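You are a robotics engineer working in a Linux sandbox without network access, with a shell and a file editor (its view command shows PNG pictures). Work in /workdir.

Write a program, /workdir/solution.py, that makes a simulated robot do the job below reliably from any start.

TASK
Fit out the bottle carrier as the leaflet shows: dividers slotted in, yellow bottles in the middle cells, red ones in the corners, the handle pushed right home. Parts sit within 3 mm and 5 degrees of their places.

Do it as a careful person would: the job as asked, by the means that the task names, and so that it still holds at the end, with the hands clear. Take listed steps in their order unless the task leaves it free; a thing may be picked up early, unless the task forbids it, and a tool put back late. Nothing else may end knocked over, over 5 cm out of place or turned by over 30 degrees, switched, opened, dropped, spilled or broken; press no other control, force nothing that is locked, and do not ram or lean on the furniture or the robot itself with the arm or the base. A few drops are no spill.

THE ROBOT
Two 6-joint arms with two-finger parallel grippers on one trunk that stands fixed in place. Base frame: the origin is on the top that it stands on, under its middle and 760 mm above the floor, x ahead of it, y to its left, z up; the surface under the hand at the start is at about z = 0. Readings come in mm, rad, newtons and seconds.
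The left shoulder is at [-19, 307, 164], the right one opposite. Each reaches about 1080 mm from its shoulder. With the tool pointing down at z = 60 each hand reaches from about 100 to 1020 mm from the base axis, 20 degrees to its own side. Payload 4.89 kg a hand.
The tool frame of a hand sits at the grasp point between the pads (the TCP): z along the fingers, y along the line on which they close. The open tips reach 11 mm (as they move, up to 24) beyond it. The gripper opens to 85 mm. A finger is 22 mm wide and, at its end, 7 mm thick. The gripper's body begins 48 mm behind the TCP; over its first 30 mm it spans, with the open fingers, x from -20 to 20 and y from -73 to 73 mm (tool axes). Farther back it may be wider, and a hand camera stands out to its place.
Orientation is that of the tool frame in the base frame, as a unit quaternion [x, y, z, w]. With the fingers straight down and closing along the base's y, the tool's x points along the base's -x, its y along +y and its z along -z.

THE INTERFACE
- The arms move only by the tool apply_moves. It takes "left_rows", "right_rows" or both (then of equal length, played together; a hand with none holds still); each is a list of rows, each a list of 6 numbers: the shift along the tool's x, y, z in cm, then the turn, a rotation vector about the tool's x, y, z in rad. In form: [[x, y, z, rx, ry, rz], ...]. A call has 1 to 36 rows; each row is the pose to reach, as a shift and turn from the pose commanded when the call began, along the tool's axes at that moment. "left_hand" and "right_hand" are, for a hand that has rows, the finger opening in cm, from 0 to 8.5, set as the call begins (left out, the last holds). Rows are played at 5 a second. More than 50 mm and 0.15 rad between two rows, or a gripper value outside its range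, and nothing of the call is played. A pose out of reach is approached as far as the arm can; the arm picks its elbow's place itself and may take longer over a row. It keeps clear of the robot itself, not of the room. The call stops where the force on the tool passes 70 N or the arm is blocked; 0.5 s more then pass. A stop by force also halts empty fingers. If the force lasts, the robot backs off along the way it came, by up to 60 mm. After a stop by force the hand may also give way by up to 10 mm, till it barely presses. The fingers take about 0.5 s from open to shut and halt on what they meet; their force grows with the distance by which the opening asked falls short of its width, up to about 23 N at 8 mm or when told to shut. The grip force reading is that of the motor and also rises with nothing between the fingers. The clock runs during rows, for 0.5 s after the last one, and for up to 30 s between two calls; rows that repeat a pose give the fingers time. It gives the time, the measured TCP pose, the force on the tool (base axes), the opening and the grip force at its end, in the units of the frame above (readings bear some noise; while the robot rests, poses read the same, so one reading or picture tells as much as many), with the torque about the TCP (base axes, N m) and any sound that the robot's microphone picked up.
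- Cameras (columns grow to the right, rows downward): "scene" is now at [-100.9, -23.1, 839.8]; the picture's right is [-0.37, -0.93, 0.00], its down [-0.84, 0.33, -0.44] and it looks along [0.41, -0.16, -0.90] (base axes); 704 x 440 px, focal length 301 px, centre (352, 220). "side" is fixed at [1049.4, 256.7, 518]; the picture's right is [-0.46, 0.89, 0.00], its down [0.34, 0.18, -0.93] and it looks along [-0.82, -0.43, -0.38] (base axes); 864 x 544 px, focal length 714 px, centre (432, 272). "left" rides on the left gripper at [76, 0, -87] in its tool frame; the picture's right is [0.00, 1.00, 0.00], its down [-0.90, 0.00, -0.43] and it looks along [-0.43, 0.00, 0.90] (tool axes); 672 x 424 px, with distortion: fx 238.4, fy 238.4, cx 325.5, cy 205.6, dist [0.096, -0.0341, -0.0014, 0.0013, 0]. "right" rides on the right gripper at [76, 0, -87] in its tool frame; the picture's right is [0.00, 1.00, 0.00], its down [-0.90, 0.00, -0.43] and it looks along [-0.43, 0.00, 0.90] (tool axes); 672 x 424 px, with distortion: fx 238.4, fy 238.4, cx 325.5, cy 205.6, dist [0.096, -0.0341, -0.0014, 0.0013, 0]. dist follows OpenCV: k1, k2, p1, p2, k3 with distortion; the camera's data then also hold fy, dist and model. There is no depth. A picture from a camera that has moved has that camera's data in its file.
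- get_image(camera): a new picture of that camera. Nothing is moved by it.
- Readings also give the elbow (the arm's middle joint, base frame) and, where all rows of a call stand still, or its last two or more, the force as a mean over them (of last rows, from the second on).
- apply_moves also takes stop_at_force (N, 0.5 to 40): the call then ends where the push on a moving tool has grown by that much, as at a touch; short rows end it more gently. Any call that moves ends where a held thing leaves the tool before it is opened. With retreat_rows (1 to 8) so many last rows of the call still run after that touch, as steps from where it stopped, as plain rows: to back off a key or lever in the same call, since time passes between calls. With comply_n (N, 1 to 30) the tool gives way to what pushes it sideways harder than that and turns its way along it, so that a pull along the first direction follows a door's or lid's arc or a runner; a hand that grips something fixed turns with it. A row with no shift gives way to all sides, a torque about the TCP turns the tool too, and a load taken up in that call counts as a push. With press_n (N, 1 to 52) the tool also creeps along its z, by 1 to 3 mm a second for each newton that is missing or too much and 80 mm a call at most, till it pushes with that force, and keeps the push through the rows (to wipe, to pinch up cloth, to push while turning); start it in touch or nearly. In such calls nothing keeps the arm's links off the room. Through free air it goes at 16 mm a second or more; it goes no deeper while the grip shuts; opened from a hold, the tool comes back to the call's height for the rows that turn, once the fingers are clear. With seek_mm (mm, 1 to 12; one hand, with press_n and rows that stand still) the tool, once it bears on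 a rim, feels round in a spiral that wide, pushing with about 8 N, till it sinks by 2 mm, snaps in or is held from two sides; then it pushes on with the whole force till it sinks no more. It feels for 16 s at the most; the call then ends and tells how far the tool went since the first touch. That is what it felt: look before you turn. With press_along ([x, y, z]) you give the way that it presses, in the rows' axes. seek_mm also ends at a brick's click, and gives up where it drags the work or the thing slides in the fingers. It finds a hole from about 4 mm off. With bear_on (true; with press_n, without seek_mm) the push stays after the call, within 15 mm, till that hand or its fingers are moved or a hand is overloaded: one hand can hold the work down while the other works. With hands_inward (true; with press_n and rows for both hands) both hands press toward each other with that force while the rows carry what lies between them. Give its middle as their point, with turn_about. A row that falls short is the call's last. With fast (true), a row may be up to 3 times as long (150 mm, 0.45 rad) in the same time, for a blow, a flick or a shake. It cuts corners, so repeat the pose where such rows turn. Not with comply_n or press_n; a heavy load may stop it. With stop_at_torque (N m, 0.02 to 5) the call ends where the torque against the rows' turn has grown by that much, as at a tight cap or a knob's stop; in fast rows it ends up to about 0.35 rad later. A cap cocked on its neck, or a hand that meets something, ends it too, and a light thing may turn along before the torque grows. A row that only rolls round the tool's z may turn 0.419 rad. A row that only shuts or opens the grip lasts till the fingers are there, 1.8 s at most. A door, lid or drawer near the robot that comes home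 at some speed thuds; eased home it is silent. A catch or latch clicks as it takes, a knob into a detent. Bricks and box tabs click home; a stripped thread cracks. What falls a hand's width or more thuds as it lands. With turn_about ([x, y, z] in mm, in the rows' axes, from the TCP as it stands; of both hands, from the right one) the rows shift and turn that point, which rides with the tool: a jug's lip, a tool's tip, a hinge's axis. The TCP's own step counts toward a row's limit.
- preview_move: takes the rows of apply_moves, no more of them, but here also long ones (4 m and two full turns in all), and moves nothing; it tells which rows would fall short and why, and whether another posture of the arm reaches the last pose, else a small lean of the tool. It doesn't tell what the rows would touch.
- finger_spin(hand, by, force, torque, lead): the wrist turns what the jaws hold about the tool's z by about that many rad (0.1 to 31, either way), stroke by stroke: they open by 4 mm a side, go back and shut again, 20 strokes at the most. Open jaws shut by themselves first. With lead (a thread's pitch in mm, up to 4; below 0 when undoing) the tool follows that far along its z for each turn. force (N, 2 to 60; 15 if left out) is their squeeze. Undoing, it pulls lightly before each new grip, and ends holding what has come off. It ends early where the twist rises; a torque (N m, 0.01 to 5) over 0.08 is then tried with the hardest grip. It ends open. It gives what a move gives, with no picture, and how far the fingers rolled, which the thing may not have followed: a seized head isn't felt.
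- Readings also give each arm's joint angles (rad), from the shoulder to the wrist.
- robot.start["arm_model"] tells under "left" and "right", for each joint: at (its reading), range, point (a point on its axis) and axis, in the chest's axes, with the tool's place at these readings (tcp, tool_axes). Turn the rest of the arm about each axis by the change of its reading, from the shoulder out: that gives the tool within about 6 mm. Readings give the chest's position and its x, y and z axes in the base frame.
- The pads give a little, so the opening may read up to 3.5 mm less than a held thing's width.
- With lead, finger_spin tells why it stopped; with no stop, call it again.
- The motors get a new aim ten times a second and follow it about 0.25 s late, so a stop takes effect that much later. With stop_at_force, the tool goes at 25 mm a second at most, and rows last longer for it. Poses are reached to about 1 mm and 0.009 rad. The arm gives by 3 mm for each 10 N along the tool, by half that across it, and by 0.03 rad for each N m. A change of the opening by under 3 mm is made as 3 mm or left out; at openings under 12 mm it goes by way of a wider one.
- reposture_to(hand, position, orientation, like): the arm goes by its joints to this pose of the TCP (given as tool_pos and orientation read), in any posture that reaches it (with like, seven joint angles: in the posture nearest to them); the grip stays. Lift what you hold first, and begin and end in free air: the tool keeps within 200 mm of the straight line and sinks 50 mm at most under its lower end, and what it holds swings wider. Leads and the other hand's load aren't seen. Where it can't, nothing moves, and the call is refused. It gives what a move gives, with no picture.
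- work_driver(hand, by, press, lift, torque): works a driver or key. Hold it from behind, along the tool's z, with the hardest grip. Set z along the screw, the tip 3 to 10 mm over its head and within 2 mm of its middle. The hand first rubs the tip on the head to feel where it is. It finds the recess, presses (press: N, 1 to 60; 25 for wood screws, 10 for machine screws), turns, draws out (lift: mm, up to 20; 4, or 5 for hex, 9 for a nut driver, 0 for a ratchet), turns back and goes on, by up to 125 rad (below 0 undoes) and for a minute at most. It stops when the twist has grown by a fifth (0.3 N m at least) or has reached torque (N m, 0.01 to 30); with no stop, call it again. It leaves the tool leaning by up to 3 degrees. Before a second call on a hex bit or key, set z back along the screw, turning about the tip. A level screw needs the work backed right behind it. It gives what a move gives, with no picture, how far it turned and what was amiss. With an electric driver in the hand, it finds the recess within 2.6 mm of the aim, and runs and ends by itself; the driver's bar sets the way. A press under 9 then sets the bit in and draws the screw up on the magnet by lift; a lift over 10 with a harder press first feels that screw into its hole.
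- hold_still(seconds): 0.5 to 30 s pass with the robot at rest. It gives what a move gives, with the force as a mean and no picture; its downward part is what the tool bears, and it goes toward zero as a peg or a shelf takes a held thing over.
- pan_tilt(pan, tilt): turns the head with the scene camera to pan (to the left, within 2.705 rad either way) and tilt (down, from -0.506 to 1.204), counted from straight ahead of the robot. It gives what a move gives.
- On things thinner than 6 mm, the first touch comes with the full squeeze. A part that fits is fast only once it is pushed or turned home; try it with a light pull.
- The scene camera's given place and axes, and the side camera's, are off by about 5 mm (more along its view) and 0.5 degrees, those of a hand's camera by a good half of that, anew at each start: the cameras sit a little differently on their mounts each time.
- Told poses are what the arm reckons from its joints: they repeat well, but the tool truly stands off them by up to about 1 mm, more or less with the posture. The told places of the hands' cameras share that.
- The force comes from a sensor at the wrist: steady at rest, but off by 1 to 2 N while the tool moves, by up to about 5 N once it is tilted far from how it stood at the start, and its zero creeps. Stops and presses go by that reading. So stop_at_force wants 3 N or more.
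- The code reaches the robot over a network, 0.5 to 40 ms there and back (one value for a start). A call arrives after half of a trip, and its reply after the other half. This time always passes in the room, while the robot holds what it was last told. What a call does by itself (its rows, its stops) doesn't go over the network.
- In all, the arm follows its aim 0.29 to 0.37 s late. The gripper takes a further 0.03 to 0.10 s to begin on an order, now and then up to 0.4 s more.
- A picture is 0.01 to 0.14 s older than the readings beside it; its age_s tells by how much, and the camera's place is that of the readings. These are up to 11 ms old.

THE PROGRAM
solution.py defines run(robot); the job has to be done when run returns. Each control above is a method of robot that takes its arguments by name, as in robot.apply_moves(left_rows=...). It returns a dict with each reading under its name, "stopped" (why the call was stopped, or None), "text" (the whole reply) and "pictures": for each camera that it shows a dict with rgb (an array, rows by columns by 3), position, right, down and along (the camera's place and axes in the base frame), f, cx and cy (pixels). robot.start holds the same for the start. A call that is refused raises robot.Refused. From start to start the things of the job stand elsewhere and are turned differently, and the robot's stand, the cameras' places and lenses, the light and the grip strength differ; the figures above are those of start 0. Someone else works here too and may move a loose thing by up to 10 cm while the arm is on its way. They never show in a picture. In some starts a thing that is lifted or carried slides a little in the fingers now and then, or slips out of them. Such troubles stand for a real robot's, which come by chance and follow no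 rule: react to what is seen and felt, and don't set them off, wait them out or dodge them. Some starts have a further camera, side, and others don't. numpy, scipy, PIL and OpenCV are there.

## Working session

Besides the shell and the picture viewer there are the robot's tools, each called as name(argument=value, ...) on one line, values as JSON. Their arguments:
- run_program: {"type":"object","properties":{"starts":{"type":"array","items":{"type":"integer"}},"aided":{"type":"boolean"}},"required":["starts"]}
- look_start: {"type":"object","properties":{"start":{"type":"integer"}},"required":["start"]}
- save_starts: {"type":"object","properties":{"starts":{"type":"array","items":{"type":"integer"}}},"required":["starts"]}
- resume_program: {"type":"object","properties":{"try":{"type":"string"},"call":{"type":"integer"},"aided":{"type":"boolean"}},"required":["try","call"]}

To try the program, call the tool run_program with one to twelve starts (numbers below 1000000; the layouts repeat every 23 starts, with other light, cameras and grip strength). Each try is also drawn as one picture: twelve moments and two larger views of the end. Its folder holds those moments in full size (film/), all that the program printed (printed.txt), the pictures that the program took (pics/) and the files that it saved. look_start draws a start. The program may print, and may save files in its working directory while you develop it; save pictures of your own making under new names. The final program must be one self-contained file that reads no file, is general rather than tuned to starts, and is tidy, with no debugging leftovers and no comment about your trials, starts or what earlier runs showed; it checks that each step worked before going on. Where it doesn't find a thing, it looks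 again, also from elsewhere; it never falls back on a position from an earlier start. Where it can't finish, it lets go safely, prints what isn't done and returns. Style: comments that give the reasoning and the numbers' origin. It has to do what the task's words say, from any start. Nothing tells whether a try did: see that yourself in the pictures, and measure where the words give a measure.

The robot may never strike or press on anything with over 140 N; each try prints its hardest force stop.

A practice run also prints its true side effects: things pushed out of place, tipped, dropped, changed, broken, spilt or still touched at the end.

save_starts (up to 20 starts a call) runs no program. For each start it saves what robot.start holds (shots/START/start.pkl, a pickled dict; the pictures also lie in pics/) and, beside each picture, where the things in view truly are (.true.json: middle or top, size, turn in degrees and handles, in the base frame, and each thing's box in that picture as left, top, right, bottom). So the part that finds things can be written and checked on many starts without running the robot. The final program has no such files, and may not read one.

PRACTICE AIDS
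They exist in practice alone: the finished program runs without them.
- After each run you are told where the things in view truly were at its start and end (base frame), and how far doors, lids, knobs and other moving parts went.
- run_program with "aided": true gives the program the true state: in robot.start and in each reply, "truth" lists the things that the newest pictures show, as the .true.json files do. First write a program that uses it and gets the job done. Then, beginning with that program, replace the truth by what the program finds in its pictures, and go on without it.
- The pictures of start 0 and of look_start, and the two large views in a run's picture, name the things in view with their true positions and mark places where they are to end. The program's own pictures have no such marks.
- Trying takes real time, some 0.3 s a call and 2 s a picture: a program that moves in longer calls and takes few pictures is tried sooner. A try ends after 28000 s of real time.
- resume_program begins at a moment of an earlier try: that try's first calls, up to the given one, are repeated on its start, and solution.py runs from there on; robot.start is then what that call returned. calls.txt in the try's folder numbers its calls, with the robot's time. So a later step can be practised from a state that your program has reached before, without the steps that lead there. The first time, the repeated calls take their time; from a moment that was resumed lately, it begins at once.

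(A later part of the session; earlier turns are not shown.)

```bash
cd /workdir; cat src/e_vision.py src/f_finding.py
```

```text
# ------------------------------------------------------------------ pictures


def nudge(step):
    """The pose of a small step: a shift in mm and a turn in degrees about x, y and z."""
    return pose(step[:3], rotation(np.radians(step[3:])))


CLEAR_EDGE = 0.04       # a change of 4 % a pixel is about three times what wood grain and noise give
BEARINGS = 12


def edge_votes(rgb):
    """For each of twelve bearings, how clearly (0 to 1) an edge runs that way at each pixel."""
    gx, gy = cv2.Sobel(rgb, -1, 1, 0, scale=1 / 8), cv2.Sobel(rgb, -1, 0, 1, scale=1 / 8)
    xx, xy, yy = (gx * gx).sum(2), (gx * gy).sum(2), (gy * gy).sum(2)
    # Relative to the local brightness, so that shade matters little; 40 keeps the grain of dark places down.
    power = (xx + yy) / (np.linalg.norm(cv2.blur(rgb, (7, 7)), axis=2) + 40) ** 2
    clear, doubled = power / (power + (2 * CLEAR_EDGE) ** 2), np.arctan2(-2 * xy, yy - xx)
    return np.array([clear * np.exp(6 * (np.cos(doubled - np.float32(2 * np.pi * k / BEARINGS)) - 1)) for k in range(BEARINGS)])


def soften(votes, blur):
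    """Blurred, so that a coarse search does not step over an edge, and less their surroundings, so that clutter earns nothing."""
    return np.array([cv2.GaussianBlur(layer, (0, 0), blur) - cv2.blur(layer, (21, 21)) for layer in votes])


def bearing_index(directions):
    return np.rint(np.arctan2(directions[..., 1], directions[..., 0]) * BEARINGS / np.pi).astype(int) % BEARINGS


class View:
    """One picture, with the camera's pose and the balls of the robot that may stand in its way."""

    def __init__(self, picture, correction, blockers):
        self.rgb = cv2.GaussianBlur(picture["rgb"].astype(np.float32), (0, 0), 0.6)
        axes = Rotation.from_matrix(np.array([picture["right"], picture["down"], picture["along"]]).T).as_matrix()
        self.told = pose(picture["position"], axes)
        self.pose = self.told @ correction
        self.focal = np.array([picture["f"], picture.get("fy", picture["f"])])
        self.centre = np.array([picture["cx"], picture["cy"]])
        self.distortion = picture.get("dist", np.zeros(5))
        self.blockers = blockers

    @cached_property
    def votes(self):
        """Edge votes for a coarse and for a fine search, as bytes to spare memory."""
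        votes = edge_votes(self.rgb)
        return [np.rint(127 * soften(votes, blur)).astype(np.int8) for blur in (2.0, 0.7)]

    def pixels(self, points, camera=None):
        camera = self.pose if camera is None else camera
        local = (points - camera[:3, 3]) @ camera[:3, :3]
        x, y = (local[..., k] / np.maximum(local[..., 2], 1e-3) for k in (0, 1))
        k1, k2, p1, p2, k3 = self.distortion
        r2 = np.minimum(x * x + y * y, 2.6)     # beyond the picture's corners the polynomial would fold back
        stretch = 1 + r2 * (k1 + r2 * (k2 + r2 * k3))
        x, y = np.clip(x, -9, 9), np.clip(y, -9, 9)
        bent = np.stack([x * stretch + 2 * p1 * x * y + p2 * (r2 + 2 * x * x), y * stretch + p1 * (r2 + 2 * y * y) + 2 * p2 * x * y], -1)
        return bent * self.focal + self.centre

    def framed(self, pixels, margin=3):
        return np.all((pixels > margin) & (pixels < np.array(self.rgb.shape[1::-1]) - 1 - margin), axis=-1)

    def sees(self, points, things):
        """Which points are in the picture and hidden neither by the robot nor by one of the things."""
        seen = self.framed(self.pixels(points))
        eye = self.pose[:3, 3]
        rays, balls = points[seen] - eye, self.blockers[:, :3] - eye
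        reach = np.linalg.norm(rays, axis=1)[:, None]
        along = rays @ balls.T / reach
        blocked = (along > 0) & (along < reach) & ((balls ** 2).sum(1) - along ** 2 < self.blockers[:, 3] ** 2)
        seen[seen] = ~blocked.any(1)
        for thing in things:
            back = inverse(thing.pose)
            for solid in OPAQUE[thing.kind]:
                # Shrunk a little, so that a body does not hide its own edges.
                seen[seen] = ~solid.hides(place(back, eye), place(back, points[seen]), -0.3)
        return seen

    def sample(self, pixels, image=None):
        image = self.rgb if image is None else image
        flat = pixels.reshape(len(pixels), -1, 2).astype(np.float32)
        return cv2.remap(image, flat, None, cv2.INTER_LINEAR, borderMode=cv2.BORDER_REPLICATE).reshape(*pixels.shape[:-1], *image.shape[2:])


# ------------------------------------------------------------------ outlines


def strokes(lines, spacing):
    """Points along straight lines, short of their ends, and the lines' directions there."""
    points, directions = [], []
    for a, b in np.array(lines, float):
        count = max(1, int(np.linalg.norm(b - a) / spacing))
        points.append(a + np.outer((np.arange(count) + 0.5) / count, b - a))
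        directions.append(np.tile(unit(b - a), (count, 1)))
    return np.vstack(points), np.vstack(directions)


def chain(corners):
    return list(zip(corners, corners[1:]))


def carrier_outline():
    # The boards' edges are bevelled, so the inner ones show 0.9 and 0.4 mm outside the inner faces.
    end_inner, half_inner = END_INNER + 0.9, HALF_INNER + 0.4
    lines = []
    for s in (-1, 1):
        lines += [((-END_INNER, s * v, WALL_TOP), (END_INNER, s * v, WALL_TOP)) for v in (half_inner, HALF_OUTER)]
        lines += chain([(-END_OUTER, s * HALF_OUTER, 0), (END_OUTER, s * HALF_OUTER, 0)])
        lines += chain([(s * END_OUTER, -HALF_OUTER, 0), (s * END_OUTER, HALF_OUTER, 0)])
        for u, shape in ((end_inner, END_SHAPE[1:4]), (END_OUTER, END_SHAPE[:4])):
            lines.append(((s * u, -14, END_TOP), (s * u, 14, END_TOP)))
            for t in (-1, 1):
                lines += chain([(s * u, t * v, z) for v, z in shape])
    return strokes(lines, 4.0)


def sheet_outline(kind, eye):
    height = SHEET_SIZE[kind][1]
    slot = (height - SLOT_DEPTH, height - CHAMFER) if kind == "long" else (CHAMFER, SLOT_DEPTH)
    along, across = [], []
    for leaf in leaves(kind):
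        along += [(leaf[0], leaf[1]), (leaf[4], leaf[5])]
        for foot, brow in ((leaf[3], leaf[4]), (leaf[6], leaf[5])):     # the two chamfers at the leaf's top
            at_slot = abs(foot[0]) < 50
            along.append([(foot[0], z) for z in (slot if at_slot else (CHAMFER, height - CHAMFER))])
            beyond = np.sign(foot[0] - brow[0]) * (eye[0] - foot[0])
            if at_slot and kind == "short":     # the web above its slot leaves a dark groove beside each leaf
                across += [brow, (foot[0], height)]
            elif beyond < height - eye[2]:      # the chamfer faces away from the eye
                across.append(brow)
            else:
                across += [foot, brow] if at_slot and beyond > 0 else [foot]
    # Seen edge-on from above, as in the hand, only the short edges across its top tell where a divider is along its
    # length and how it is pitched. The long ones are then thinned out, or their slight bias would outvote these.
    edge_on = abs(eye[1]) < 8 and eye[2] > height + 30
    lengthwise = strokes([[(x, s * SHEET / 2, z) for x, z in line] for line in along for s in (-1, 1)], 25 if edge_on else 4)
    crosswise = strokes([((x, -1.8, z), (x, 1.8, z)) for x, z in across], 0.6 if edge_on else 1.2)
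    return np.vstack([lengthwise[0], crosswise[0]]), np.vstack([lengthwise[1], crosswise[1]])


def turned_outline(shape, eye):
    """The silhouette of a turned shape with flat ends, and the rim of its top."""
    out, bearing = np.hypot(*eye[:2]), np.arctan2(eye[1], eye[0])
    rings = np.array([(0, shape[0][1]), *shape, (0, shape[-1][1])], float)
    rise = np.diff(rings, axis=0)
    # A point of a band faces the eye where swing * cos(its angle from the eye's bearing) + level > 0.
    swing, level = rise[:, 1] * out, -rise[:, 1] * rings[:-1, 0] - rise[:, 0] * (eye[2] - rings[:-1, 1])
    lines = []
    for k, (radius, z) in enumerate(shape):
        angles = np.linspace(-np.pi, np.pi, int(2 * radius) + 1)
        facing = np.cos((angles[1:] + angles[:-1]) / 2)[:, None] * swing[k:k + 2] + level[k:k + 2] > 0
        arcs = chain([(radius * np.cos(bearing + a), radius * np.sin(bearing + a), z) for a in angles])
        lines += [arc for arc, (below, above) in zip(arcs, facing) if below != above or (above and k == len(shape) - 1)]
        if k and abs(level[k]) < swing[k]:
            for a in bearing + np.arccos(-level[k] / swing[k]) * np.array([-1, 1]):
                lines.append([(r * np.cos(a), r * np.sin(a), height) for r, height in shape[k - 1:k + 1]])
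    return lines


CARRIER_OUTLINE = carrier_outline()


def outline(thing, eye):
    """Points on the edges that a thing may show to an eye (in its own frame), and the edges' directions."""
    if thing.kind == "carrier":
        return CARRIER_OUTLINE
    if thing.kind in SHEET_SIZE:
        return sheet_outline(thing.kind, eye)
    shapes = (BARE_FILLING, CAP) if thing.kind == "bottle" and thing.pose[2, 2] < 0.5 else TURNED[thing.kind]
    return strokes([line for shape in shapes for line in turned_outline(shape, eye)], 4.0)


class Edges:
    """The edges of a thing as one view should show them."""

    def __init__(self, view, thing, others):
        points, directions = outline(thing, place(inverse(thing.pose), view.pose[:3, 3]))
        world = place(thing.pose, points)
        at = view.pixels(world)
        run = view.pixels(place(thing.pose, points + directions)) - at
        # An edge that points at the camera has no direction in the picture.
        keep = np.linalg.norm(run, axis=1) * np.linalg.norm(world - view.pose[:3, 3], axis=1) > 0.25 * view.focal[0]
        keep[keep] = view.sees(world[keep], [thing, *others])
        self.view, self.points, self.at, self.along = view, points[keep], at[keep], unit(run[keep])
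        self.across = self.along[:, ::-1] * (1, -1)

    def shifts(self, where, camera=None):
        """How far each edge point moves across its edge when thing and camera are at these poses."""
        return ((self.view.pixels(place(where, self.points), camera) - self.at) * self.across).sum(1)

    def votes(self, poses, fine):
        """For each of many poses of the thing, the sum of the picture's votes along its edges."""
        table = self.view.votes[fine]
        pixels = self.view.pixels(self.points @ poses[:, :3, :3].transpose(0, 2, 1) + poses[:, None, :3, 3])
        columns, rows = np.moveaxis(np.rint(pixels).astype(int), -1, 0)
        return table[bearing_index(self.along), np.clip(rows, 0, table.shape[1] - 1), np.clip(columns, 0, table.shape[2] - 1)].sum(1)

    def nearest(self, spread):
        """For each point the offset of the clearest edge within about spread pixels, and that edge's weight from 0 to 1."""
        if not len(self.at):
            return np.zeros((2, 0))
        steps = np.arange(-5.5, 5.6, 0.5)
        grid = (self.at[:, None, None] + steps[:, None, None] * self.across[:, None, None]
                + np.array([-1.5, 0, 1.5])[:, None] * self.along[:, None, None])
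        colours = self.view.sample(grid).mean(2)
        sharp = np.linalg.norm(colours[:, 2:] - colours[:, :-2], axis=2) / (np.linalg.norm(colours, axis=2).mean(1, keepdims=True) + 40)
        before, peak, after, offsets = sharp[:, :-2], sharp[:, 1:-1], sharp[:, 2:], steps[2:-2]
        weight = np.where((peak > before) & (peak >= after), peak ** 2 / (peak ** 2 + CLEAR_EDGE ** 2), 0)
        best = (weight * np.exp(-0.5 * (offsets / spread) ** 2)).argmax(1)
        a, b, c, w = (values[np.arange(len(best)), best] for values in (before, peak, after, weight))
        return offsets[best] + 0.25 * (a - c) / np.minimum(a - 2 * b + c, -1e-9) * (w > 0), w


def slopes(function, count):
    """The derivatives of a function of so many numbers, at zero."""
    zero = function(np.zeros(count))
    return np.array([(function(0.05 * step) - zero) / 0.05 for step in np.eye(count)]).T


def robust_step(slope, offsets, weights, prior, scale):
    """The least-squares step that explains the offsets, with outliers set aside. prior = (value so far, spread)."""
    step = np.zeros(slope.shape[1])
    for narrow in (3, 2, 1.4, 1, 1):
        w = weights / (1 + ((offsets - slope @ step) / (narrow * scale)) ** 2) ** 2
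        normal = slope.T @ (w[:, None] * slope) + np.diag(prior[1] ** -2.0)
        step = np.linalg.solve(normal, slope.T @ (w * offsets) - prior[0] / prior[1] ** 2)
    return step, normal


class Fit:
    """A thing's pose after fitting its outline to pictures. Of the count outline points in view, the share support lies on edges."""

    def __init__(self, views, thing, others, ranges, pivot=None, search=True):
        """ranges: how far the thing may be off along and about each axis of the pivot frame (its own if None)."""
        self.views, self.thing, self.others = views, thing, [other for other in others if other is not thing]
        self.free, self.pivot = np.flatnonzero(ranges), thing.pose if pivot is None else pivot
        ranges = np.array(ranges, float)[self.free]
        # In pixels. A bottle shows the edge of its glass against a light ground, and that of its filling against a dark one.
        on_edge = 1.2 if thing.kind == "bottle" else 0.8
        self.pose, self.support, self.count, self.numbers = thing.pose, 0.0, 0, np.zeros(len(ranges))
        for spread in [None] * search + [2.5, 1.5, 1.2]:
            edges = [Edges(view, Thing(thing.kind, self.pose), self.others) for view in views]
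            slope = slopes(lambda step: np.concatenate([e.shifts(self.moved(self.numbers + step)[0]) for e in edges]), len(ranges))
            self.count = len(slope)
            if self.count < 12:
                self.support = 0.0
                return
            if spread is None:
                step = self.search(edges, slope, ranges)
            else:
                offsets, weights = np.hstack([e.nearest(spread) for e in edges])
                step, normal = robust_step(slope, offsets, weights, (self.numbers, ranges / 3), 0.8)
                self.support = float(np.mean(weights * (np.abs(offsets - slope @ step) < on_edge)))
            self.numbers = self.numbers + step
            self.pose = self.moved(self.numbers)[0]
        self.spread = np.sqrt(np.diag(np.linalg.inv(normal)))

    def moved(self, numbers):
        """The thing's pose for each row of numbers."""
        steps = np.zeros((len(np.atleast_2d(numbers)), 6))
        steps[:, self.free] = numbers
        poses = np.tile(np.eye(4), (len(steps), 1, 1))
        poses[:, :3, :3], poses[:, :3, 3] = Rotation.from_rotvec(steps[:, 3:], degrees=True).as_matrix(), steps[:, :3]
        return self.pivot @ poses @ (inverse(self.pivot) @ self.thing.pose)

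    def search(self, edges, slope, ranges):
        """Of all steps within the ranges, the one that lays most of the outline on edges. Coarse to fine."""
        pixel = 1 / np.maximum(np.percentile(np.abs(slope), 90, axis=0), 1e-3)     # what shifts the outline by a pixel
        centres, extent = np.zeros((1, len(ranges))), ranges
        for fine, stride in enumerate((2.5, 1.0)):
            counts = np.maximum(2 * extent / (stride * pixel), 1)
            while counts.prod() * len(centres) > 4000:
                counts = np.maximum(0.9 * counts, 1)
            counts = np.rint(counts).astype(int) | 1
            axes = [(np.arange(n) - n // 2) * 2 * r / n for n, r in zip(counts, extent)]
            steps = (centres[:, None] + np.stack(np.meshgrid(*axes), -1).reshape(-1, len(ranges))).reshape(-1, len(ranges))
            poses = self.moved(steps)
            centres = steps[np.argsort(-sum(e.votes(poses, fine) for e in edges))[:10]]
            extent = np.minimum(extent, 1.5 * extent / counts)
        return centres[0]


def calibrate(views, carrier, others):
    """The correction of a camera's told mount, and the carrier's pose, from views of the carrier from several sides."""
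    # Each view is first fitted by itself, as the mount's error puts the carrier elsewhere in each.
    edges, others = [], [other for other in others if other is not carrier]
    for view in views:
        fit = Fit([view], carrier, others, (15, 15, 0, 0, 0, 5))
        fit = Fit([view], Thing("carrier", fit.pose), others, (9, 9, 16, 0, 0, 1.5))
        fit = Fit([view], Thing("carrier", fit.pose), others, (4, 4, 7, 0.8, 0.8, 1.5), search=False)
        if fit.support > 0.5:
            edges.append(Edges(view, Thing("carrier", fit.pose), others))
    if len(edges) < 2:
        return None
    # A mount is off by about 3 mm, more along the view, and 0.3 degrees; the tool stands off its told place by up to 1 mm.
    spreads = np.r_[3, 3, 6, 0.4, 0.4, 0.4, 20, 20, 5, [0.25] * 3 * len(edges)]
    numbers = np.zeros(len(spreads))

    def shifts(n):
        where = carrier.pose @ nudge([n[6], n[7], 0, 0, 0, n[8]])
        return np.concatenate([e.shifts(where, pose(off) @ e.view.told @ nudge(n[:6])) for e, off in zip(edges, n[9:].reshape(-1, 3))])

    offsets, weights = np.hstack([e.nearest(1.2) for e in edges])
    for scale in (8, 1.5, 0.7):
        slope = slopes(lambda step: shifts(numbers + step), len(numbers))
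        numbers += robust_step(slope, offsets - shifts(numbers), weights / 4, (numbers, spreads), scale)[0]
    return nudge(numbers[:6]), carrier.pose @ nudge([numbers[6], numbers[7], 0, 0, 0, numbers[8]])
# ------------------------------------------------------------------ finding things on the table

GRID = 2.0
REACH_X, REACH_Y = np.arange(70, 560, GRID), np.arange(-690, 500, GRID)     # the table, as far as both arms work on it
ON_SIDE = turn(Y, 90)       # lays a turned part down, its z along x


def tints(rgb):
    """How far (0 to 1) each colour is that of the light wood, of a bottle's cap or filling, or of the green knob."""
    r, g, b = np.moveaxis(rgb, -1, 0)
    warmth, hue = (r - b) / (r + 10), (g - b) / np.maximum(r - b, 1)     # hue: 0 for red, 0.55 for the wood, 0.7 for yellow

    def above(value, limit, width):
        return np.clip((value - limit) / width + 0.5, 0, 1)

    warm = above(warmth, 0.25, 0.15)
    return {"wood": warm * above(hue, 0.38, 0.15) * above(0.8, hue, 0.1),
            "red": warm * above(0.25, hue, 0.15),
            "yellow": warm * above(hue, 0.5, 0.15) * above(0.9, hue, 0.1),
            "green": above((g - np.maximum(r, b)) / (g + 10), 0.12, 0.15)}


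def shows_colour(view, part, where):
    """Whether a picture has the colour of a bottle's cap or the handle's knob where it would be at this pose."""
    heights, colour, least = ((160, 164), part.colour, 0.85) if part.kind == "bottle" else ((230, 234, 238), "green", 0.5)
    pixels = view.pixels(place(where, [(x, y, z) for x in (-6, 6) for y in (-6, 6) for z in heights]))
    return np.mean(view.framed(pixels) * tints(view.sample(pixels))[colour]) > least


def strip(start, end, half, y=0.0):
    return chain([(start, y - half), (end, y - half), (end, y + half), (start, y + half), (start, y - half)])


class Pattern:
    """What a resting thing shows from above, in a level plane at some height over its origin: edges, and coloured spots."""

    def __init__(self, kind, height, lines, spots, colours, repeat, attitude=np.eye(4)):
        self.kind, self.height, self.spots, self.colours, self.attitude = kind, height, np.array(spots, float), colours, attitude
        self.points, self.directions = strokes(lines, 8.0)
        self.yaws = np.arange(0, repeat, 3.0)       # after repeat degrees it looks the same


def sheet_pattern(kind):
    length, height = SHEET_SIZE[kind]
    ends = [((x, -SHEET / 2), (x, SHEET / 2)) for x in (-length / 2, length / 2)]
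    return Pattern(kind, height, strip(-length / 2, length / 2, SHEET / 2) + 2 * ends,
                   [(x * length, 0) for x in (-0.45, -0.3, -0.1, 0.1, 0.3, 0.45)], ["wood"], 180)


def fallen_sheet_pattern(kind):
    """Only the slots tell its foot from its top, so they count three times."""
    length, height = SHEET_SIZE[kind]
    slot = (height - SLOT_DEPTH, height) if kind == "long" else (0, SLOT_DEPTH)
    slots = [[(x + s * SLOT_WIDTH / 2, z) for z in slot] for x in SLOTS[kind] for s in (-1, 1)]
    return Pattern(kind, SHEET / 2, strip(-length / 2, length / 2, height / 2, height / 2) + 3 * slots,
                   [(x * length, z * height) for x in (-0.42, -0.1, 0.1, 0.42) for z in (0.1, 0.5, 0.9)], ["wood"], 360, turn(X, -90))


def handle_pattern(slope):
    """Its knob is higher than its tip by the slope, as it is on a flat top."""
    return Pattern("handle", 2 * slope, strip(0, ROD_LENGTH, ROD_RADIUS) + strip(ROD_LENGTH, HANDLE_LENGTH, KNOB_RADIUS),
                   [(x, y) for x in (229, 236) for y in (-5, 5)], ["green"], 360, turn(Y, -slope) @ ON_SIDE)


WALL_MIDDLE = (HALF_INNER + HALF_OUTER) / 2
PATTERNS = {
    "carrier": Pattern("carrier", WALL_TOP, [line for s in (-1, 1) for line in strip(-END_OUTER, END_OUTER, 4, s * WALL_MIDDLE)],
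                       [(u, v) for u in (-98, -50, 0, 50, 98) for v in (-WALL_MIDDLE, WALL_MIDDLE)], ["wood"], 180),
    "long": sheet_pattern("long"),
    "short": sheet_pattern("short"),
    "fallen long": fallen_sheet_pattern("long"),
    "fallen short": fallen_sheet_pattern("short"),
    "handle": handle_pattern(0),
    "fallen handle": handle_pattern(np.degrees((KNOB_RADIUS - ROD_RADIUS) / ROD_LENGTH)),
    "bottle": Pattern("bottle", BOTTLE_HEIGHT, chain([CAP_RADIUS * np.array([np.cos(a), np.sin(a)]) for a in np.linspace(0, 2 * np.pi, 25)]),
                      [(0, 0), (9, 0), (0, 9), (-9, 0), (0, -9)], ["red", "yellow"], 1),
    "fallen bottle": Pattern("bottle", 0, strip(0, 90, BOTTLE_RADIUS)[::2] + 3 * strip(CAP_FOOT, BOTTLE_HEIGHT, CAP_RADIUS),
                             [(8, 0), (75, 0), (95, 0), (157, -8), (157, 0), (157, 8)], ["red", "yellow"], 360, ON_SIDE),
}


def plan(views, z, things):
    """The views laid onto a level plane and averaged: edge votes and tints. Only what lies in the plane agrees in all."""
    points = np.stack([*np.meshgrid(REACH_X, REACH_Y), np.full((len(REACH_Y), len(REACH_X)), z)], -1)
    total, count = 0, 0
    for view in views:
        seen = view.sees(points[2::5, 2::5].reshape(-1, 3), things).reshape(points[2::5, 2::5].shape[:2])
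        seen = cv2.resize(seen.astype(np.float32), points.shape[1::-1])
        rgb = view.sample(view.pixels(points))
        colours = tints(rgb)
        total, count = total + seen * np.array([*soften(edge_votes(rgb), 1.0), *colours.values()]), count + seen
    mean = total / (count + 0.3)
    return mean[:BEARINGS], dict(zip(colours, mean[BEARINGS:]))


def candidates(views, pattern, base, things):
    """The likeliest places for a pattern whose origin is at the height base, the best first."""
    votes, colours = plan(views, base + pattern.height, things)
    rim = int(HANDLE_LENGTH / GRID) + 5
    layers = np.pad(np.array([*votes, *(colours[name] for name in pattern.colours)]), ((0, 0), (rim, rim), (rim, rim)))
    shape = votes.shape[1:]

    def mean(indices, points):
        total = np.zeros(shape, np.float32)
        for index, (x, y) in zip(indices, np.rint(points / GRID).astype(int) + rim):
            total += layers[index, y:y + shape[0], x:x + shape[1]]
        return total / len(points)

    best, best_yaw, best_colour = np.zeros(shape, np.float32), np.zeros(shape), np.zeros(shape, int)
    for yaw in pattern.yaws:
        R = turn(Z, yaw)[:2, :2].T
        edges = mean(bearing_index(pattern.directions @ R), pattern.points @ R)
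        for k in range(len(pattern.colours)):
            score = edges * mean([BEARINGS + k] * len(pattern.spots), pattern.spots @ R)
            better = score > best
            best[better], best_yaw[better], best_colour[better] = score[better], yaw, k
    rows, columns = np.nonzero((best == cv2.dilate(best, np.ones((13, 13), np.uint8))) & (best > 0.01))
    for row, column in sorted(zip(rows, columns), key=lambda at: -best[at]):
        where = shift(REACH_X[column], REACH_Y[row], base) @ turn(Z, best_yaw[row, column]) @ pattern.attitude
        colour = pattern.colours[best_colour[row, column]] if pattern.kind == "bottle" else None
        yield best[row, column], Thing(pattern.kind, where, colour)


def overlaps(thing, others):
    """Whether a thing would be inside the carrier or run through one of the others."""
    if thing.kind == "carrier":
        return False
    balls = place_balls(thing.pose, PART_BALLS[thing.kind])
    inside = [np.all(np.abs(place(inverse(other.pose), balls[:, :3])[:, :2]) < (END_OUTER, HALF_OUTER), axis=1).any()
              for other in others if other.kind == "carrier"]
    return any(inside) or clearance(balls, others) < -4


def likelier(known, other, margin):
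    """Of two fits the first, which is nearer to what was known before, unless the other one is clearly better."""
    return other if other and other.support > known.support + margin else known


def refit(views, thing, others, slack, search=True):
    """Fit a resting thing that may have been shifted by up to slack mm and turned a little."""
    vertical = np.arange(3) == np.argmax(np.abs(thing.pose[2, :3]))     # which of its own axes
    turnable = np.array([1, 1, thing.kind not in TURNED])

    def fit(height, tilt):
        ranges = np.r_[np.where(vertical, height, slack), np.where(vertical, 2 + slack / 3, tilt) * turnable]
        return Fit(views, thing, others, ranges, pose(middle(thing), thing.pose[:3, :3]), search)

    level = fit(1.5, 0)
    if search and (not vertical[2] if thing.kind in TURNED else vertical[1]):
        # One that lies on its side may be propped on a clip or on a board's edge, but it cannot sink into the table.
        propped = fit(15, 25)
        if lowest(place_balls(propped.pose, PART_BALLS[thing.kind])) > -4:
            return likelier(level, propped, 0.1)
    return level
```

```bash
cd /workdir; cat src/g_scene.py src/h_ways.py
```

```text
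# ------------------------------------------------------------------ knowing where everything is

STOCK = {("long", None): 1, ("short", None): 2, ("bottle", "yellow"): 2, ("bottle", "red"): 4, ("handle", None): 1}
# The patterns to look for, and the heights at which their origins may rest: on a board, or on the table beside it.
RESTS = [("bottle", BOARD_TOP), ("handle", CRADLE), ("long", BOARD_TOP), ("short", BOARD_TOP),
         ("bottle", 0.0), ("long", 0.0), ("short", 0.0),
         *(("fallen " + kind, base + half) for base in (0, BOARD_TOP)
           for kind, half in (("bottle", BOTTLE_RADIUS), ("handle", ROD_RADIUS), ("long", SHEET / 2), ("short", SHEET / 2)))]
# The share of its outline that has to lie on edges for a thing to count as seen. It is about 0.75 where the thing is,
# and 0.25 to 0.4 by chance.
PROOF = {"carrier": 0.45, "long": 0.5, "short": 0.5, "handle": 0.45, "bottle": 0.46}


class Mishap(Exception):
    """A step went wrong, and has to be begun again."""


def in_view(fit):
    """Whether enough of a thing's outline is in the picture to judge it by: 100 mm of a part's, 400 mm of the carrier's."""
    return fit.count >= (100 if fit.thing.kind == "carrier" else 25)


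def seen(fit):
    return in_view(fit) and fit.support >= PROOF[fit.thing.kind]


def plain(fit):
    """Shifted along its length, a thing still lays much of its outline on edges; so only a wide pass is beyond doubt."""
    return in_view(fit) and fit.support >= PROOF[fit.thing.kind] + 0.12


def verify(views, thing, others):
    """Fit a thing to all views. The cameras disagree by a few mm, so each view has its own say on whether it is there."""
    fit = refit(views, thing, others, 8)
    if len(views) > 1:
        singles = [refit([view], Thing(thing.kind, fit.pose), others, 4, search=False) for view in views]
        fit.support = np.average([some.support for some in singles], weights=[some.count + 1e-6 for some in singles])
    return fit


class Scene:
    """The cameras, and what they have shown so far."""

    def __init__(self, body):
        self.body, self.things = body, body.things
        self.things.append(Thing("fixtures", np.eye(4)))
        self.mounts = {camera: np.eye(4) for camera in (*HANDS, "scene")}   # corrections of the cameras' told places
        self.carrier = None
        self.seats = {}         # the parts that are in the carrier, with their poses in its frame

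    def look(self, camera):
        picture = self.body.robot.get_image(camera=camera)["pictures"][camera]
        for hand, load in self.body.load.items():
            if load:
                load[0].pose = self.body.tool(hand) @ inverse(load[1])
        balls = np.vstack([self.body.balls(hand) for hand in HANDS])
        housing = np.linalg.norm(balls[:, :3] - picture["position"], axis=1) < balls[:, 3] + 30
        return View(picture, self.mounts[camera], balls[~housing])

    def look_from(self, hand, poses):
        """Pictures from those of the tool poses that the hand can get to."""
        return [self.look(hand) for T in poses if not self.body.travel(hand, T)]

    def loose(self):
        held = [load[0] for load in self.body.load.values() if load]
        return [thing for thing in self.things if (thing.kind, thing.colour) in STOCK and thing not in self.seats and thing not in held]

    def missing(self, kind, colour):
        return STOCK[kind, colour] - sum((thing.kind, thing.colour) == (kind, colour) for thing in self.things)

    def move_carrier(self, where):
        # Its x points to the robot's right, the end at which the leaflet shows the handle going in.
        self.carrier.pose = where @ turn(Z, 180 * (where[1, 0] > 0))
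        for part, seat in self.seats.items():
            part.pose = self.carrier.pose @ seat

    def discover(self, views, name, base, others, accept=lambda thing: True):
        """The best fit of a pattern in the views that does not overlap one of the others, or None."""
        best, most = None, 0
        pattern = PATTERNS[name]
        hopefuls = ((score, thing) for score, thing in candidates(views, pattern, base, others) if accept(thing) and not overlaps(thing, others))
        for score, thing in islice(hopefuls, 5):
            fit = verify(views, thing, others)
            if seen(fit) and score * fit.support > most:
                best, most = fit, score * fit.support
                if plain(fit):
                    break
        return best

    def gather(self, views):
        """Add the parts that are still missing, as far as the views show them."""
        for name, base in RESTS:
            kind = PATTERNS[name].kind
            while any(self.missing(*sort) > 0 for sort in STOCK if sort[0] == kind):
                fit = self.discover(views, name, base, self.things, lambda thing: self.missing(thing.kind, thing.colour) > 0)
                if not fit:
                    break
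                self.things.append(Thing(kind, fit.pose, fit.thing.colour))

    def look_down(self):
        """The head's picture of the table, with both arms out of its way."""
        for hand in HANDS:      # straight up first, as it may not yet be known what stands round them
            if self.body.aim[hand][2, 3] < 415:
                self.body.go(hand, raised(self.body.aim[hand], 420))
        for hand in sorted(("right", "left"), key=self.body.usual, reverse=True):     # a change of posture needs most room
            self.body.park(hand)
        self.body.now = self.body.robot.pan_tilt(pan=0.0, tilt=1.15)
        return self.look("scene")

    def lookouts(self, hand, wide):
        """Tool poses from which a hand's camera looks straight down (a lean of 25) on its own side of the carrier."""
        y = self.carrier.pose[1, 3] if self.carrier else 0
        spots = [(480, 0), (480, 200), (300, 330), (480, 400)] if wide else [(380, 180), (360, 300)]
        return [hand_down((x, y + SIDE[hand] * out, 340), 0, 25) for x, out in spots]

    def find_carrier(self, views):
        fit = self.discover(views, "carrier", 0.0, self.things[:1])
        if fit and not self.carrier:
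            self.carrier = Thing("carrier", fit.pose)
            self.things.append(self.carrier)
        if fit:
            self.move_carrier(fit.pose)
        return bool(fit)

    def calibrate(self, hand):
        """Turning the hand over the carrier tells the camera's true mount from the carrier's true place."""
        views = []
        for yaws in ((0, 90, -90), (45, -45)):
            views += self.look_from(hand, [hand_down(self.carrier.pose[:3, 3] + 290 * Z, SIDE[hand] * yaw, 10) for yaw in yaws])
            result = calibrate(views, self.carrier, self.things)
            if result:
                self.mounts[hand] = result[0]
                self.move_carrier(result[1])
                for view in views:
                    view.pose = view.told @ result[0]
                return views
            self.find_carrier(views[-1:])
        raise Stuck(f"the {hand} camera did not show the carrier clearly")

    def survey(self, first=False):
        """Find the carrier and all loose parts afresh: with the head, then with the hands, from more places if need be."""
        head = self.look_down()
        if not self.carrier or not seen(refit([head], self.carrier, self.things, 15)):
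            if not self.find_carrier([head]) and not self.find_carrier(self.look_from("left", self.lookouts("left", True))):
                raise Stuck("the carrier was not found")
        views = []
        for hand in ("right", "left"):
            views += self.calibrate(hand) if first else []
            views += self.look_from(hand, self.lookouts(hand, False))
        # The head's camera is about 10 mm off at the table; the carrier, which the hands have measured, sets it right.
        fit = refit([head], self.carrier, self.things, 15)
        if seen(fit):
            head.pose = self.carrier.pose @ inverse(fit.pose) @ head.pose
        upended = [thing for thing in self.loose() if on_end(thing)]    # only the hands stand a divider so
        for hand in (None, "left", "right"):
            views += self.look_from(hand, self.lookouts(hand, True)) if hand else [head]
            for thing in self.loose():
                self.things.remove(thing)
            self.things += [thing for thing in upended if seen(verify(views, thing, self.things))]
            self.gather(views)
            if not any(self.missing(*sort) for sort in STOCK):
                break

    def follow(self, view, thing):
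        """Check a resting thing against a picture, and find it again if it has been moved. Tells if it was seen."""
        fit = likelier(refit([view], thing, self.things, 1.5, search=False), refit([view], thing, self.things, 8), 0.06)
        if in_view(fit) and not plain(fit):
            others = [other for other in self.things if other is not thing and not (thing is self.carrier and other in self.seats)]
            rests = [("carrier", 0.0)] if thing is self.carrier else [rest for rest in RESTS if PATTERNS[rest[0]].kind == thing.kind]

            def near(new):      # someone may move a thing by 100 mm
                return new.colour == thing.colour and np.linalg.norm(middle(new) - middle(thing)) < 150

            for name, base in rests:
                fit = likelier(fit, self.discover([view], name, base, others, near), 0.12)
        if seen(fit) and thing is self.carrier:
            self.move_carrier(fit.pose)
        elif seen(fit):
            thing.pose = fit.pose
        return seen(fit)

    def review(self, hand, part):
        """Look at a part that is about to be taken, and at what stands round it. Tells if the part was seen."""
        view = self.look(hand)
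        for thing in [self.carrier, *self.loose()]:
            if thing is not part and np.linalg.norm((middle(thing) - middle(part))[:2]) < 200:
                self.follow(view, thing)
        return self.follow(view, part)
# ------------------------------------------------------------------ how each part is held and where it goes

CLEAR = END_TOP + 18            # whatever is this high passes over the carrier, the tallest of the things
HOME = END_OUTER - ROD_LENGTH   # where the handle's tip is when its knob meets the end board
# With its tip here the handle's middle of mass, 135 mm back, is in the outer half of the first hole. If it tips
# at all, its tip goes up, away from the bottles' caps.
BALANCED = -31.0
LEVEL = inverse(ON_SIDE)
TIGHT, AMPLE = 2.0, 12.0        # the least clearance accepted, and one beyond which more is no better


def threaded(u):
    """The handle in the line of the two holes, with its tip at u."""
    return shift(u, 0, HOLE_HEIGHT) @ ON_SIDE


# The leaflet's steps, with each part's place in the carrier's frame. Parts come in from its +y side, so far cells go first.
STEPS = [("long", None, shift(0, 0, FLOOR)),
         *(("short", None, shift(u, 0, FLOOR) @ turn(Z, 90)) for u in (CELL / 2, -CELL / 2)),
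         *(("bottle", "yellow", shift(0, v, FLOOR)) for v in (-CELL / 2, CELL / 2)),
         *(("bottle", "red", shift(u, v, FLOOR)) for u in (CELL, -CELL) for v in (-CELL / 2, CELL / 2)),
         ("handle", None, threaded(HOME))]


def across_side(z, lean, back):
    """Grips on a lying turned part at z along its axis, with the TCP short of the axis by back, and the camera on either side."""
    return [LEVEL @ hand_down((z, 0, 0), 0, lean) @ turn(Z, flip) @ shift(0, 0, -back) for flip in (0, 180)]


def across_face(z, width, depth):
    """Grips on either face of a lying divider, on a width centred at z. One corner of each finger tip dips in by depth."""
    return [shift(0, 0, z) @ turn(X, side) @ hand_down((0, 0, SHEET / 2 - depth), 0, lean) @ shift(11, 0, -tip_reach(width))
            for lean in (45, 37, 30) for side in (90, -90)]


def on_face(kind, opening):
    """Tool poses with both finger tips on the middle of a lying divider's face."""
    faces = [shift(0, 0, SHEET_SIZE[kind][1] / 2) @ turn(X, side) for side in (90, -90)]
    return [face @ hand_down((0, 0, SHEET / 2 + tip_reach(opening)), yaw) for yaw in range(0, 360, 45) for face in faces]


def by_corner(kind):
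    """Grips on a divider's top corner; first those with the camera uppermost while it stands on its other end."""
    length, height = SHEET_SIZE[kind]
    return [hand_down((length / 2 - 8, 0, height - 8), 0, lean) @ turn(Z, flip) for flip in (180, 0) for lean in (45, 57, 33)]


# grips: poses of the tool in the part's frame, the best first. spins: turns about its z after which the part is the same.
# The fingers' opening on the way to it, what they read while they hold it (the pads give), and their opening to leave it.
# feel: how far beyond the grip the fingers creep on until they touch, where its depth is too fine for a camera.
Hold = namedtuple("Hold", "grips spins opening width release feel", defaults=[0])
HOLDS = {
    # A divider is held by its top, leaning so that the camera sees both of its ends. The short one is held off
    # its middle, where the finger tips would meet the long one.
    "long": Hold([hand_down((x, 0, 74), 0, lean) for x, lean in ((0, 15), (5, 12), (15, 0))], (0, 180), 35, 6, 16),
    "short": Hold([hand_down((x, 0, 97), 0, lean) for x, lean in ((25, 25), (25, 30))], (0, 180), 35, 6, 16),
    "bottle": Hold([hand_down((0, 0, 163), 0, lean) for lean in (0, 10, -10, 20, -20, 30)], range(-180, 180, 15), 52, 27, 46),
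    # By its body, near its middle of mass, and leaning towards the cap: once it is upright the hand still points down a little.
    "fallen bottle": Hold([grip for z, lean in ((45, 30), (60, 30), (60, 38), (75, 25)) for grip in across_side(z, lean, 8)],
                          (0, 12, -12, 22, -22), 68, 54, 80),
    # A fallen divider is taken by its edges, stood on its end, and from there by its faces onto its foot. The short one
    # is wider than the jaws open, but a finger's corner fits 3.5 mm deep into its slot.
    "fallen long": Hold(across_face(37.5, 75, 4.5), (0, 180), 85, 75, 81, feel=4),
    "fallen short": Hold(across_face(65, 54, 3.5), (0, 180), 60, 54, 60, feel=4),
    **{"upended " + kind: Hold(by_corner(kind), (0, 180), 35, 6, 30) for kind in SHEET_SIZE},
    **{"pressed " + kind: Hold(on_face(kind, 45), (0,), 45, None, 45, feel=4) for kind in SHEET_SIZE},
    # Far enough back that the fingers are still outside the carrier when the handle is balanced in the first hole.
    "handle": Hold([grip for lean in (10, 0, -10, 18) for back in (13, 17) for grip in across_side(160, lean, back)],
                   (0, 8, -8, 16, -16, 26, -26), 36, 15.5, 40),
    # Far enough from the tip that the fingers are clear of the second end board when the handle is home.
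    "threaded handle": Hold([grip for lean, back in ((0, 12), (10, 12), (-10, 12), (0, 17)) for grip in across_side(48, lean, back)],
                            (0, 15, -15), 32, 15.5, 32),
}


def ways_in(kind, seat, height=0):
    """Ways into a seat, as the part's poses in the carrier's frame. The last but one is just inside the opening.

    They begin 20 mm beside the carrier, on the side away from the robot, and at least at this height."""
    if kind == "handle":
        # First alongside the carrier, since from before the hole the hand's camera sees neither hole nor carrier.
        before = threaded(END_OUTER + 15)
        approach = [raised(T, max(height, HOLE_HEIGHT)) for T in (shift(0, 120) @ threaded(-60), shift(0, 50) @ before, before)]
        ways = [distinct([*approach, before, threaded(END_INNER - 10), threaded(BALANCED)])]
    elif kind == "threaded handle":
        ways = [[*map(threaded, (-END_INNER + 15, -END_INNER - 10, HOME))]]
    else:
        # The long divider has only 0.5 mm to spare at each end, so it passes between the tall ends turned a little.
        # A corner bottle keeps 4 mm further from them till it is over its cell.
        asides = {"long": [turn(Z, 20), turn(Z, -20)], "short": [np.eye(4), turn(Z, 12), turn(Z, -12)],
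                  "bottle": [shift(-4 * np.sign(seat[0, 3]))]}[kind]
        low, inside = (113, 65) if kind == "bottle" else (93, 70)   # low is 13 mm over the short dividers, or 11 over the walls
        ways = []
        for aside in asides:
            above = raised(seat @ aside, max(height, low))
            beside = shift(0, HALF_OUTER + 20 - (place_balls(above, PART_BALLS[kind]) @ (0, 1, 0, -1)).min())
            ways.append(distinct([beside @ above, above, raised(above, low), raised(seat, low), raised(seat, inside), seat]))
    return [[T @ turn(Z, spin) for T in way] for way in ways for spin in HOLDS[kind].spins]


def open_ways(kind, seat, frame, others):
    """The ways into a seat that the part itself has room to begin: low ones, or else those over what stands before it."""
    for height in (0, CLEAR):
        ways = [way for way in ways_in(kind, seat, height)
                if clearance(np.vstack([place_balls(frame @ T, PART_BALLS[kind]) for T in straight(*way[:2], 9)]), others) > TIGHT]
        if ways:
            break
    return ways


def lifted(kind, T, above=CLIP_TOP + 16, least=30):
    """A part's pose straight over T, by at least so much, at which all of it is above a height.

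    The usual height clears the clips even if the part slides 15 mm down in the fingers."""
    return shift(0, 0, max(above - lowest(place_balls(T, PART_BALLS[kind])), least)) @ T


def ways_down(kind, spots, attitude=np.eye(4)):
    """Ways to stand a part on any of these spots, in the base frame."""
    ends = [pose(spot) @ turn(Z, spin) @ attitude for spot in spots for spin in range(0, 360, 20)]
    return [[lifted(kind, end), end] for end in ends]


def over(T, least=0):
    """The tool's pose straight above T, and at least so much, at which the finger tips clear everything."""
    return raised(T, max(T[2, 3] + least, CLEAR + 30))


def poised(T, distance=55):
    """The tool's pose so far up from a grip, square to the line on which the fingers close.

    Coming from there, even a rolled hand keeps the part midway between its fingers."""
    return pose(distance * unit(Z - T[2, 1] * T[:3, 1])) @ T


def descent(T):
    """The way down to a grip."""
    return [over(poised(T), 15), poised(T), T]


Plan = namedtuple("Plan", "hand hold way")      # hold: the tool's pose in the part's frame


def merit(body, hand, path, opening, part):
    """The room along a path of tool poses; below TIGHT it won't do.

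    A little is taken off for a hand that is rolled sideways, and for an elbow within 32 degrees of straight."""
    arm = body.arms[hand]
    if not arm.reaches(path, spare=1) or any(close(path[-1], T, (12, 8)) for T in body.shunned):
        return -np.inf
    stretch = max(0.85, *(np.cos(arm.joints(T)[2]) for T in path)) - 0.85
    poses = [T for A, B in zip(path, path[1:]) for T in straight(A, B, int(gap(A, B)[0] / 30) + 2)]
    ground = np.clip(lowest(place_balls(part.pose, PART_BALLS[part.kind])), 0, BOARD_TOP)    # the table or a board
    room = body.room(hand, poses[::-1], opening, but=[part], ground=ground, need=TIGHT)
    return min(room, AMPLE) - 6 * abs(path[-1][2, 1]) - 30 * stretch if room >= TIGHT else -np.inf


def choose(body, hands, part, hold, frame, ways, carried=True):
    """The roomiest plan to take a part and bring it along one of the ways (given in frame), with its score."""
    best, most = None, -np.inf
    for hand in hands:
        arm = body.arms[hand]
        for rank, grip in enumerate(hold.grips):
            if most >= AMPLE - 1.5 - 0.4 * rank:
                break
            takes = [turn(Z, spin) @ grip for spin in hold.spins]
            takes = [(merit(body, hand, descent(part.pose @ take), hold.opening, part), take) for take in takes]
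            takes = [(room, take, arm.joints(part.pose @ take)[5]) for room, take in takes if room > -np.inf]
            puts = [(merit(body, hand, [frame @ T @ grip for T in way], hold.release + 4, part), way) for way in ways if takes]
            puts = [(room, way, arm.joints(frame @ way[0] @ grip)[5]) for room, way in puts if room > -np.inf]
            # Each radian that the wrist has to roll counts as a little less room, and more so with a load.
            pairs = [(min(room, later) - 0.4 * rank - 0.2 * abs(roll) - 0.5 * abs(roll - then), take, way)
                     for room, take, roll in takes for later, way, then in puts]
            for score, take, way in sorted(pairs, key=lambda pair: -pair[0])[:6]:
                ends = lifted(part.kind, part.pose) @ take, frame @ way[0] @ grip
                if score > most and (not carried or body.route(hand, *ends, hold.width, (part, take), body.parked[OTHER[hand]])):
                    # The way is made to fit the part's own frame, whichever spin it is taken at.
                    best, most = Plan(hand, take, [T @ grip @ inverse(take) for T in way]), score
        if best:
            break
    return most, best
```

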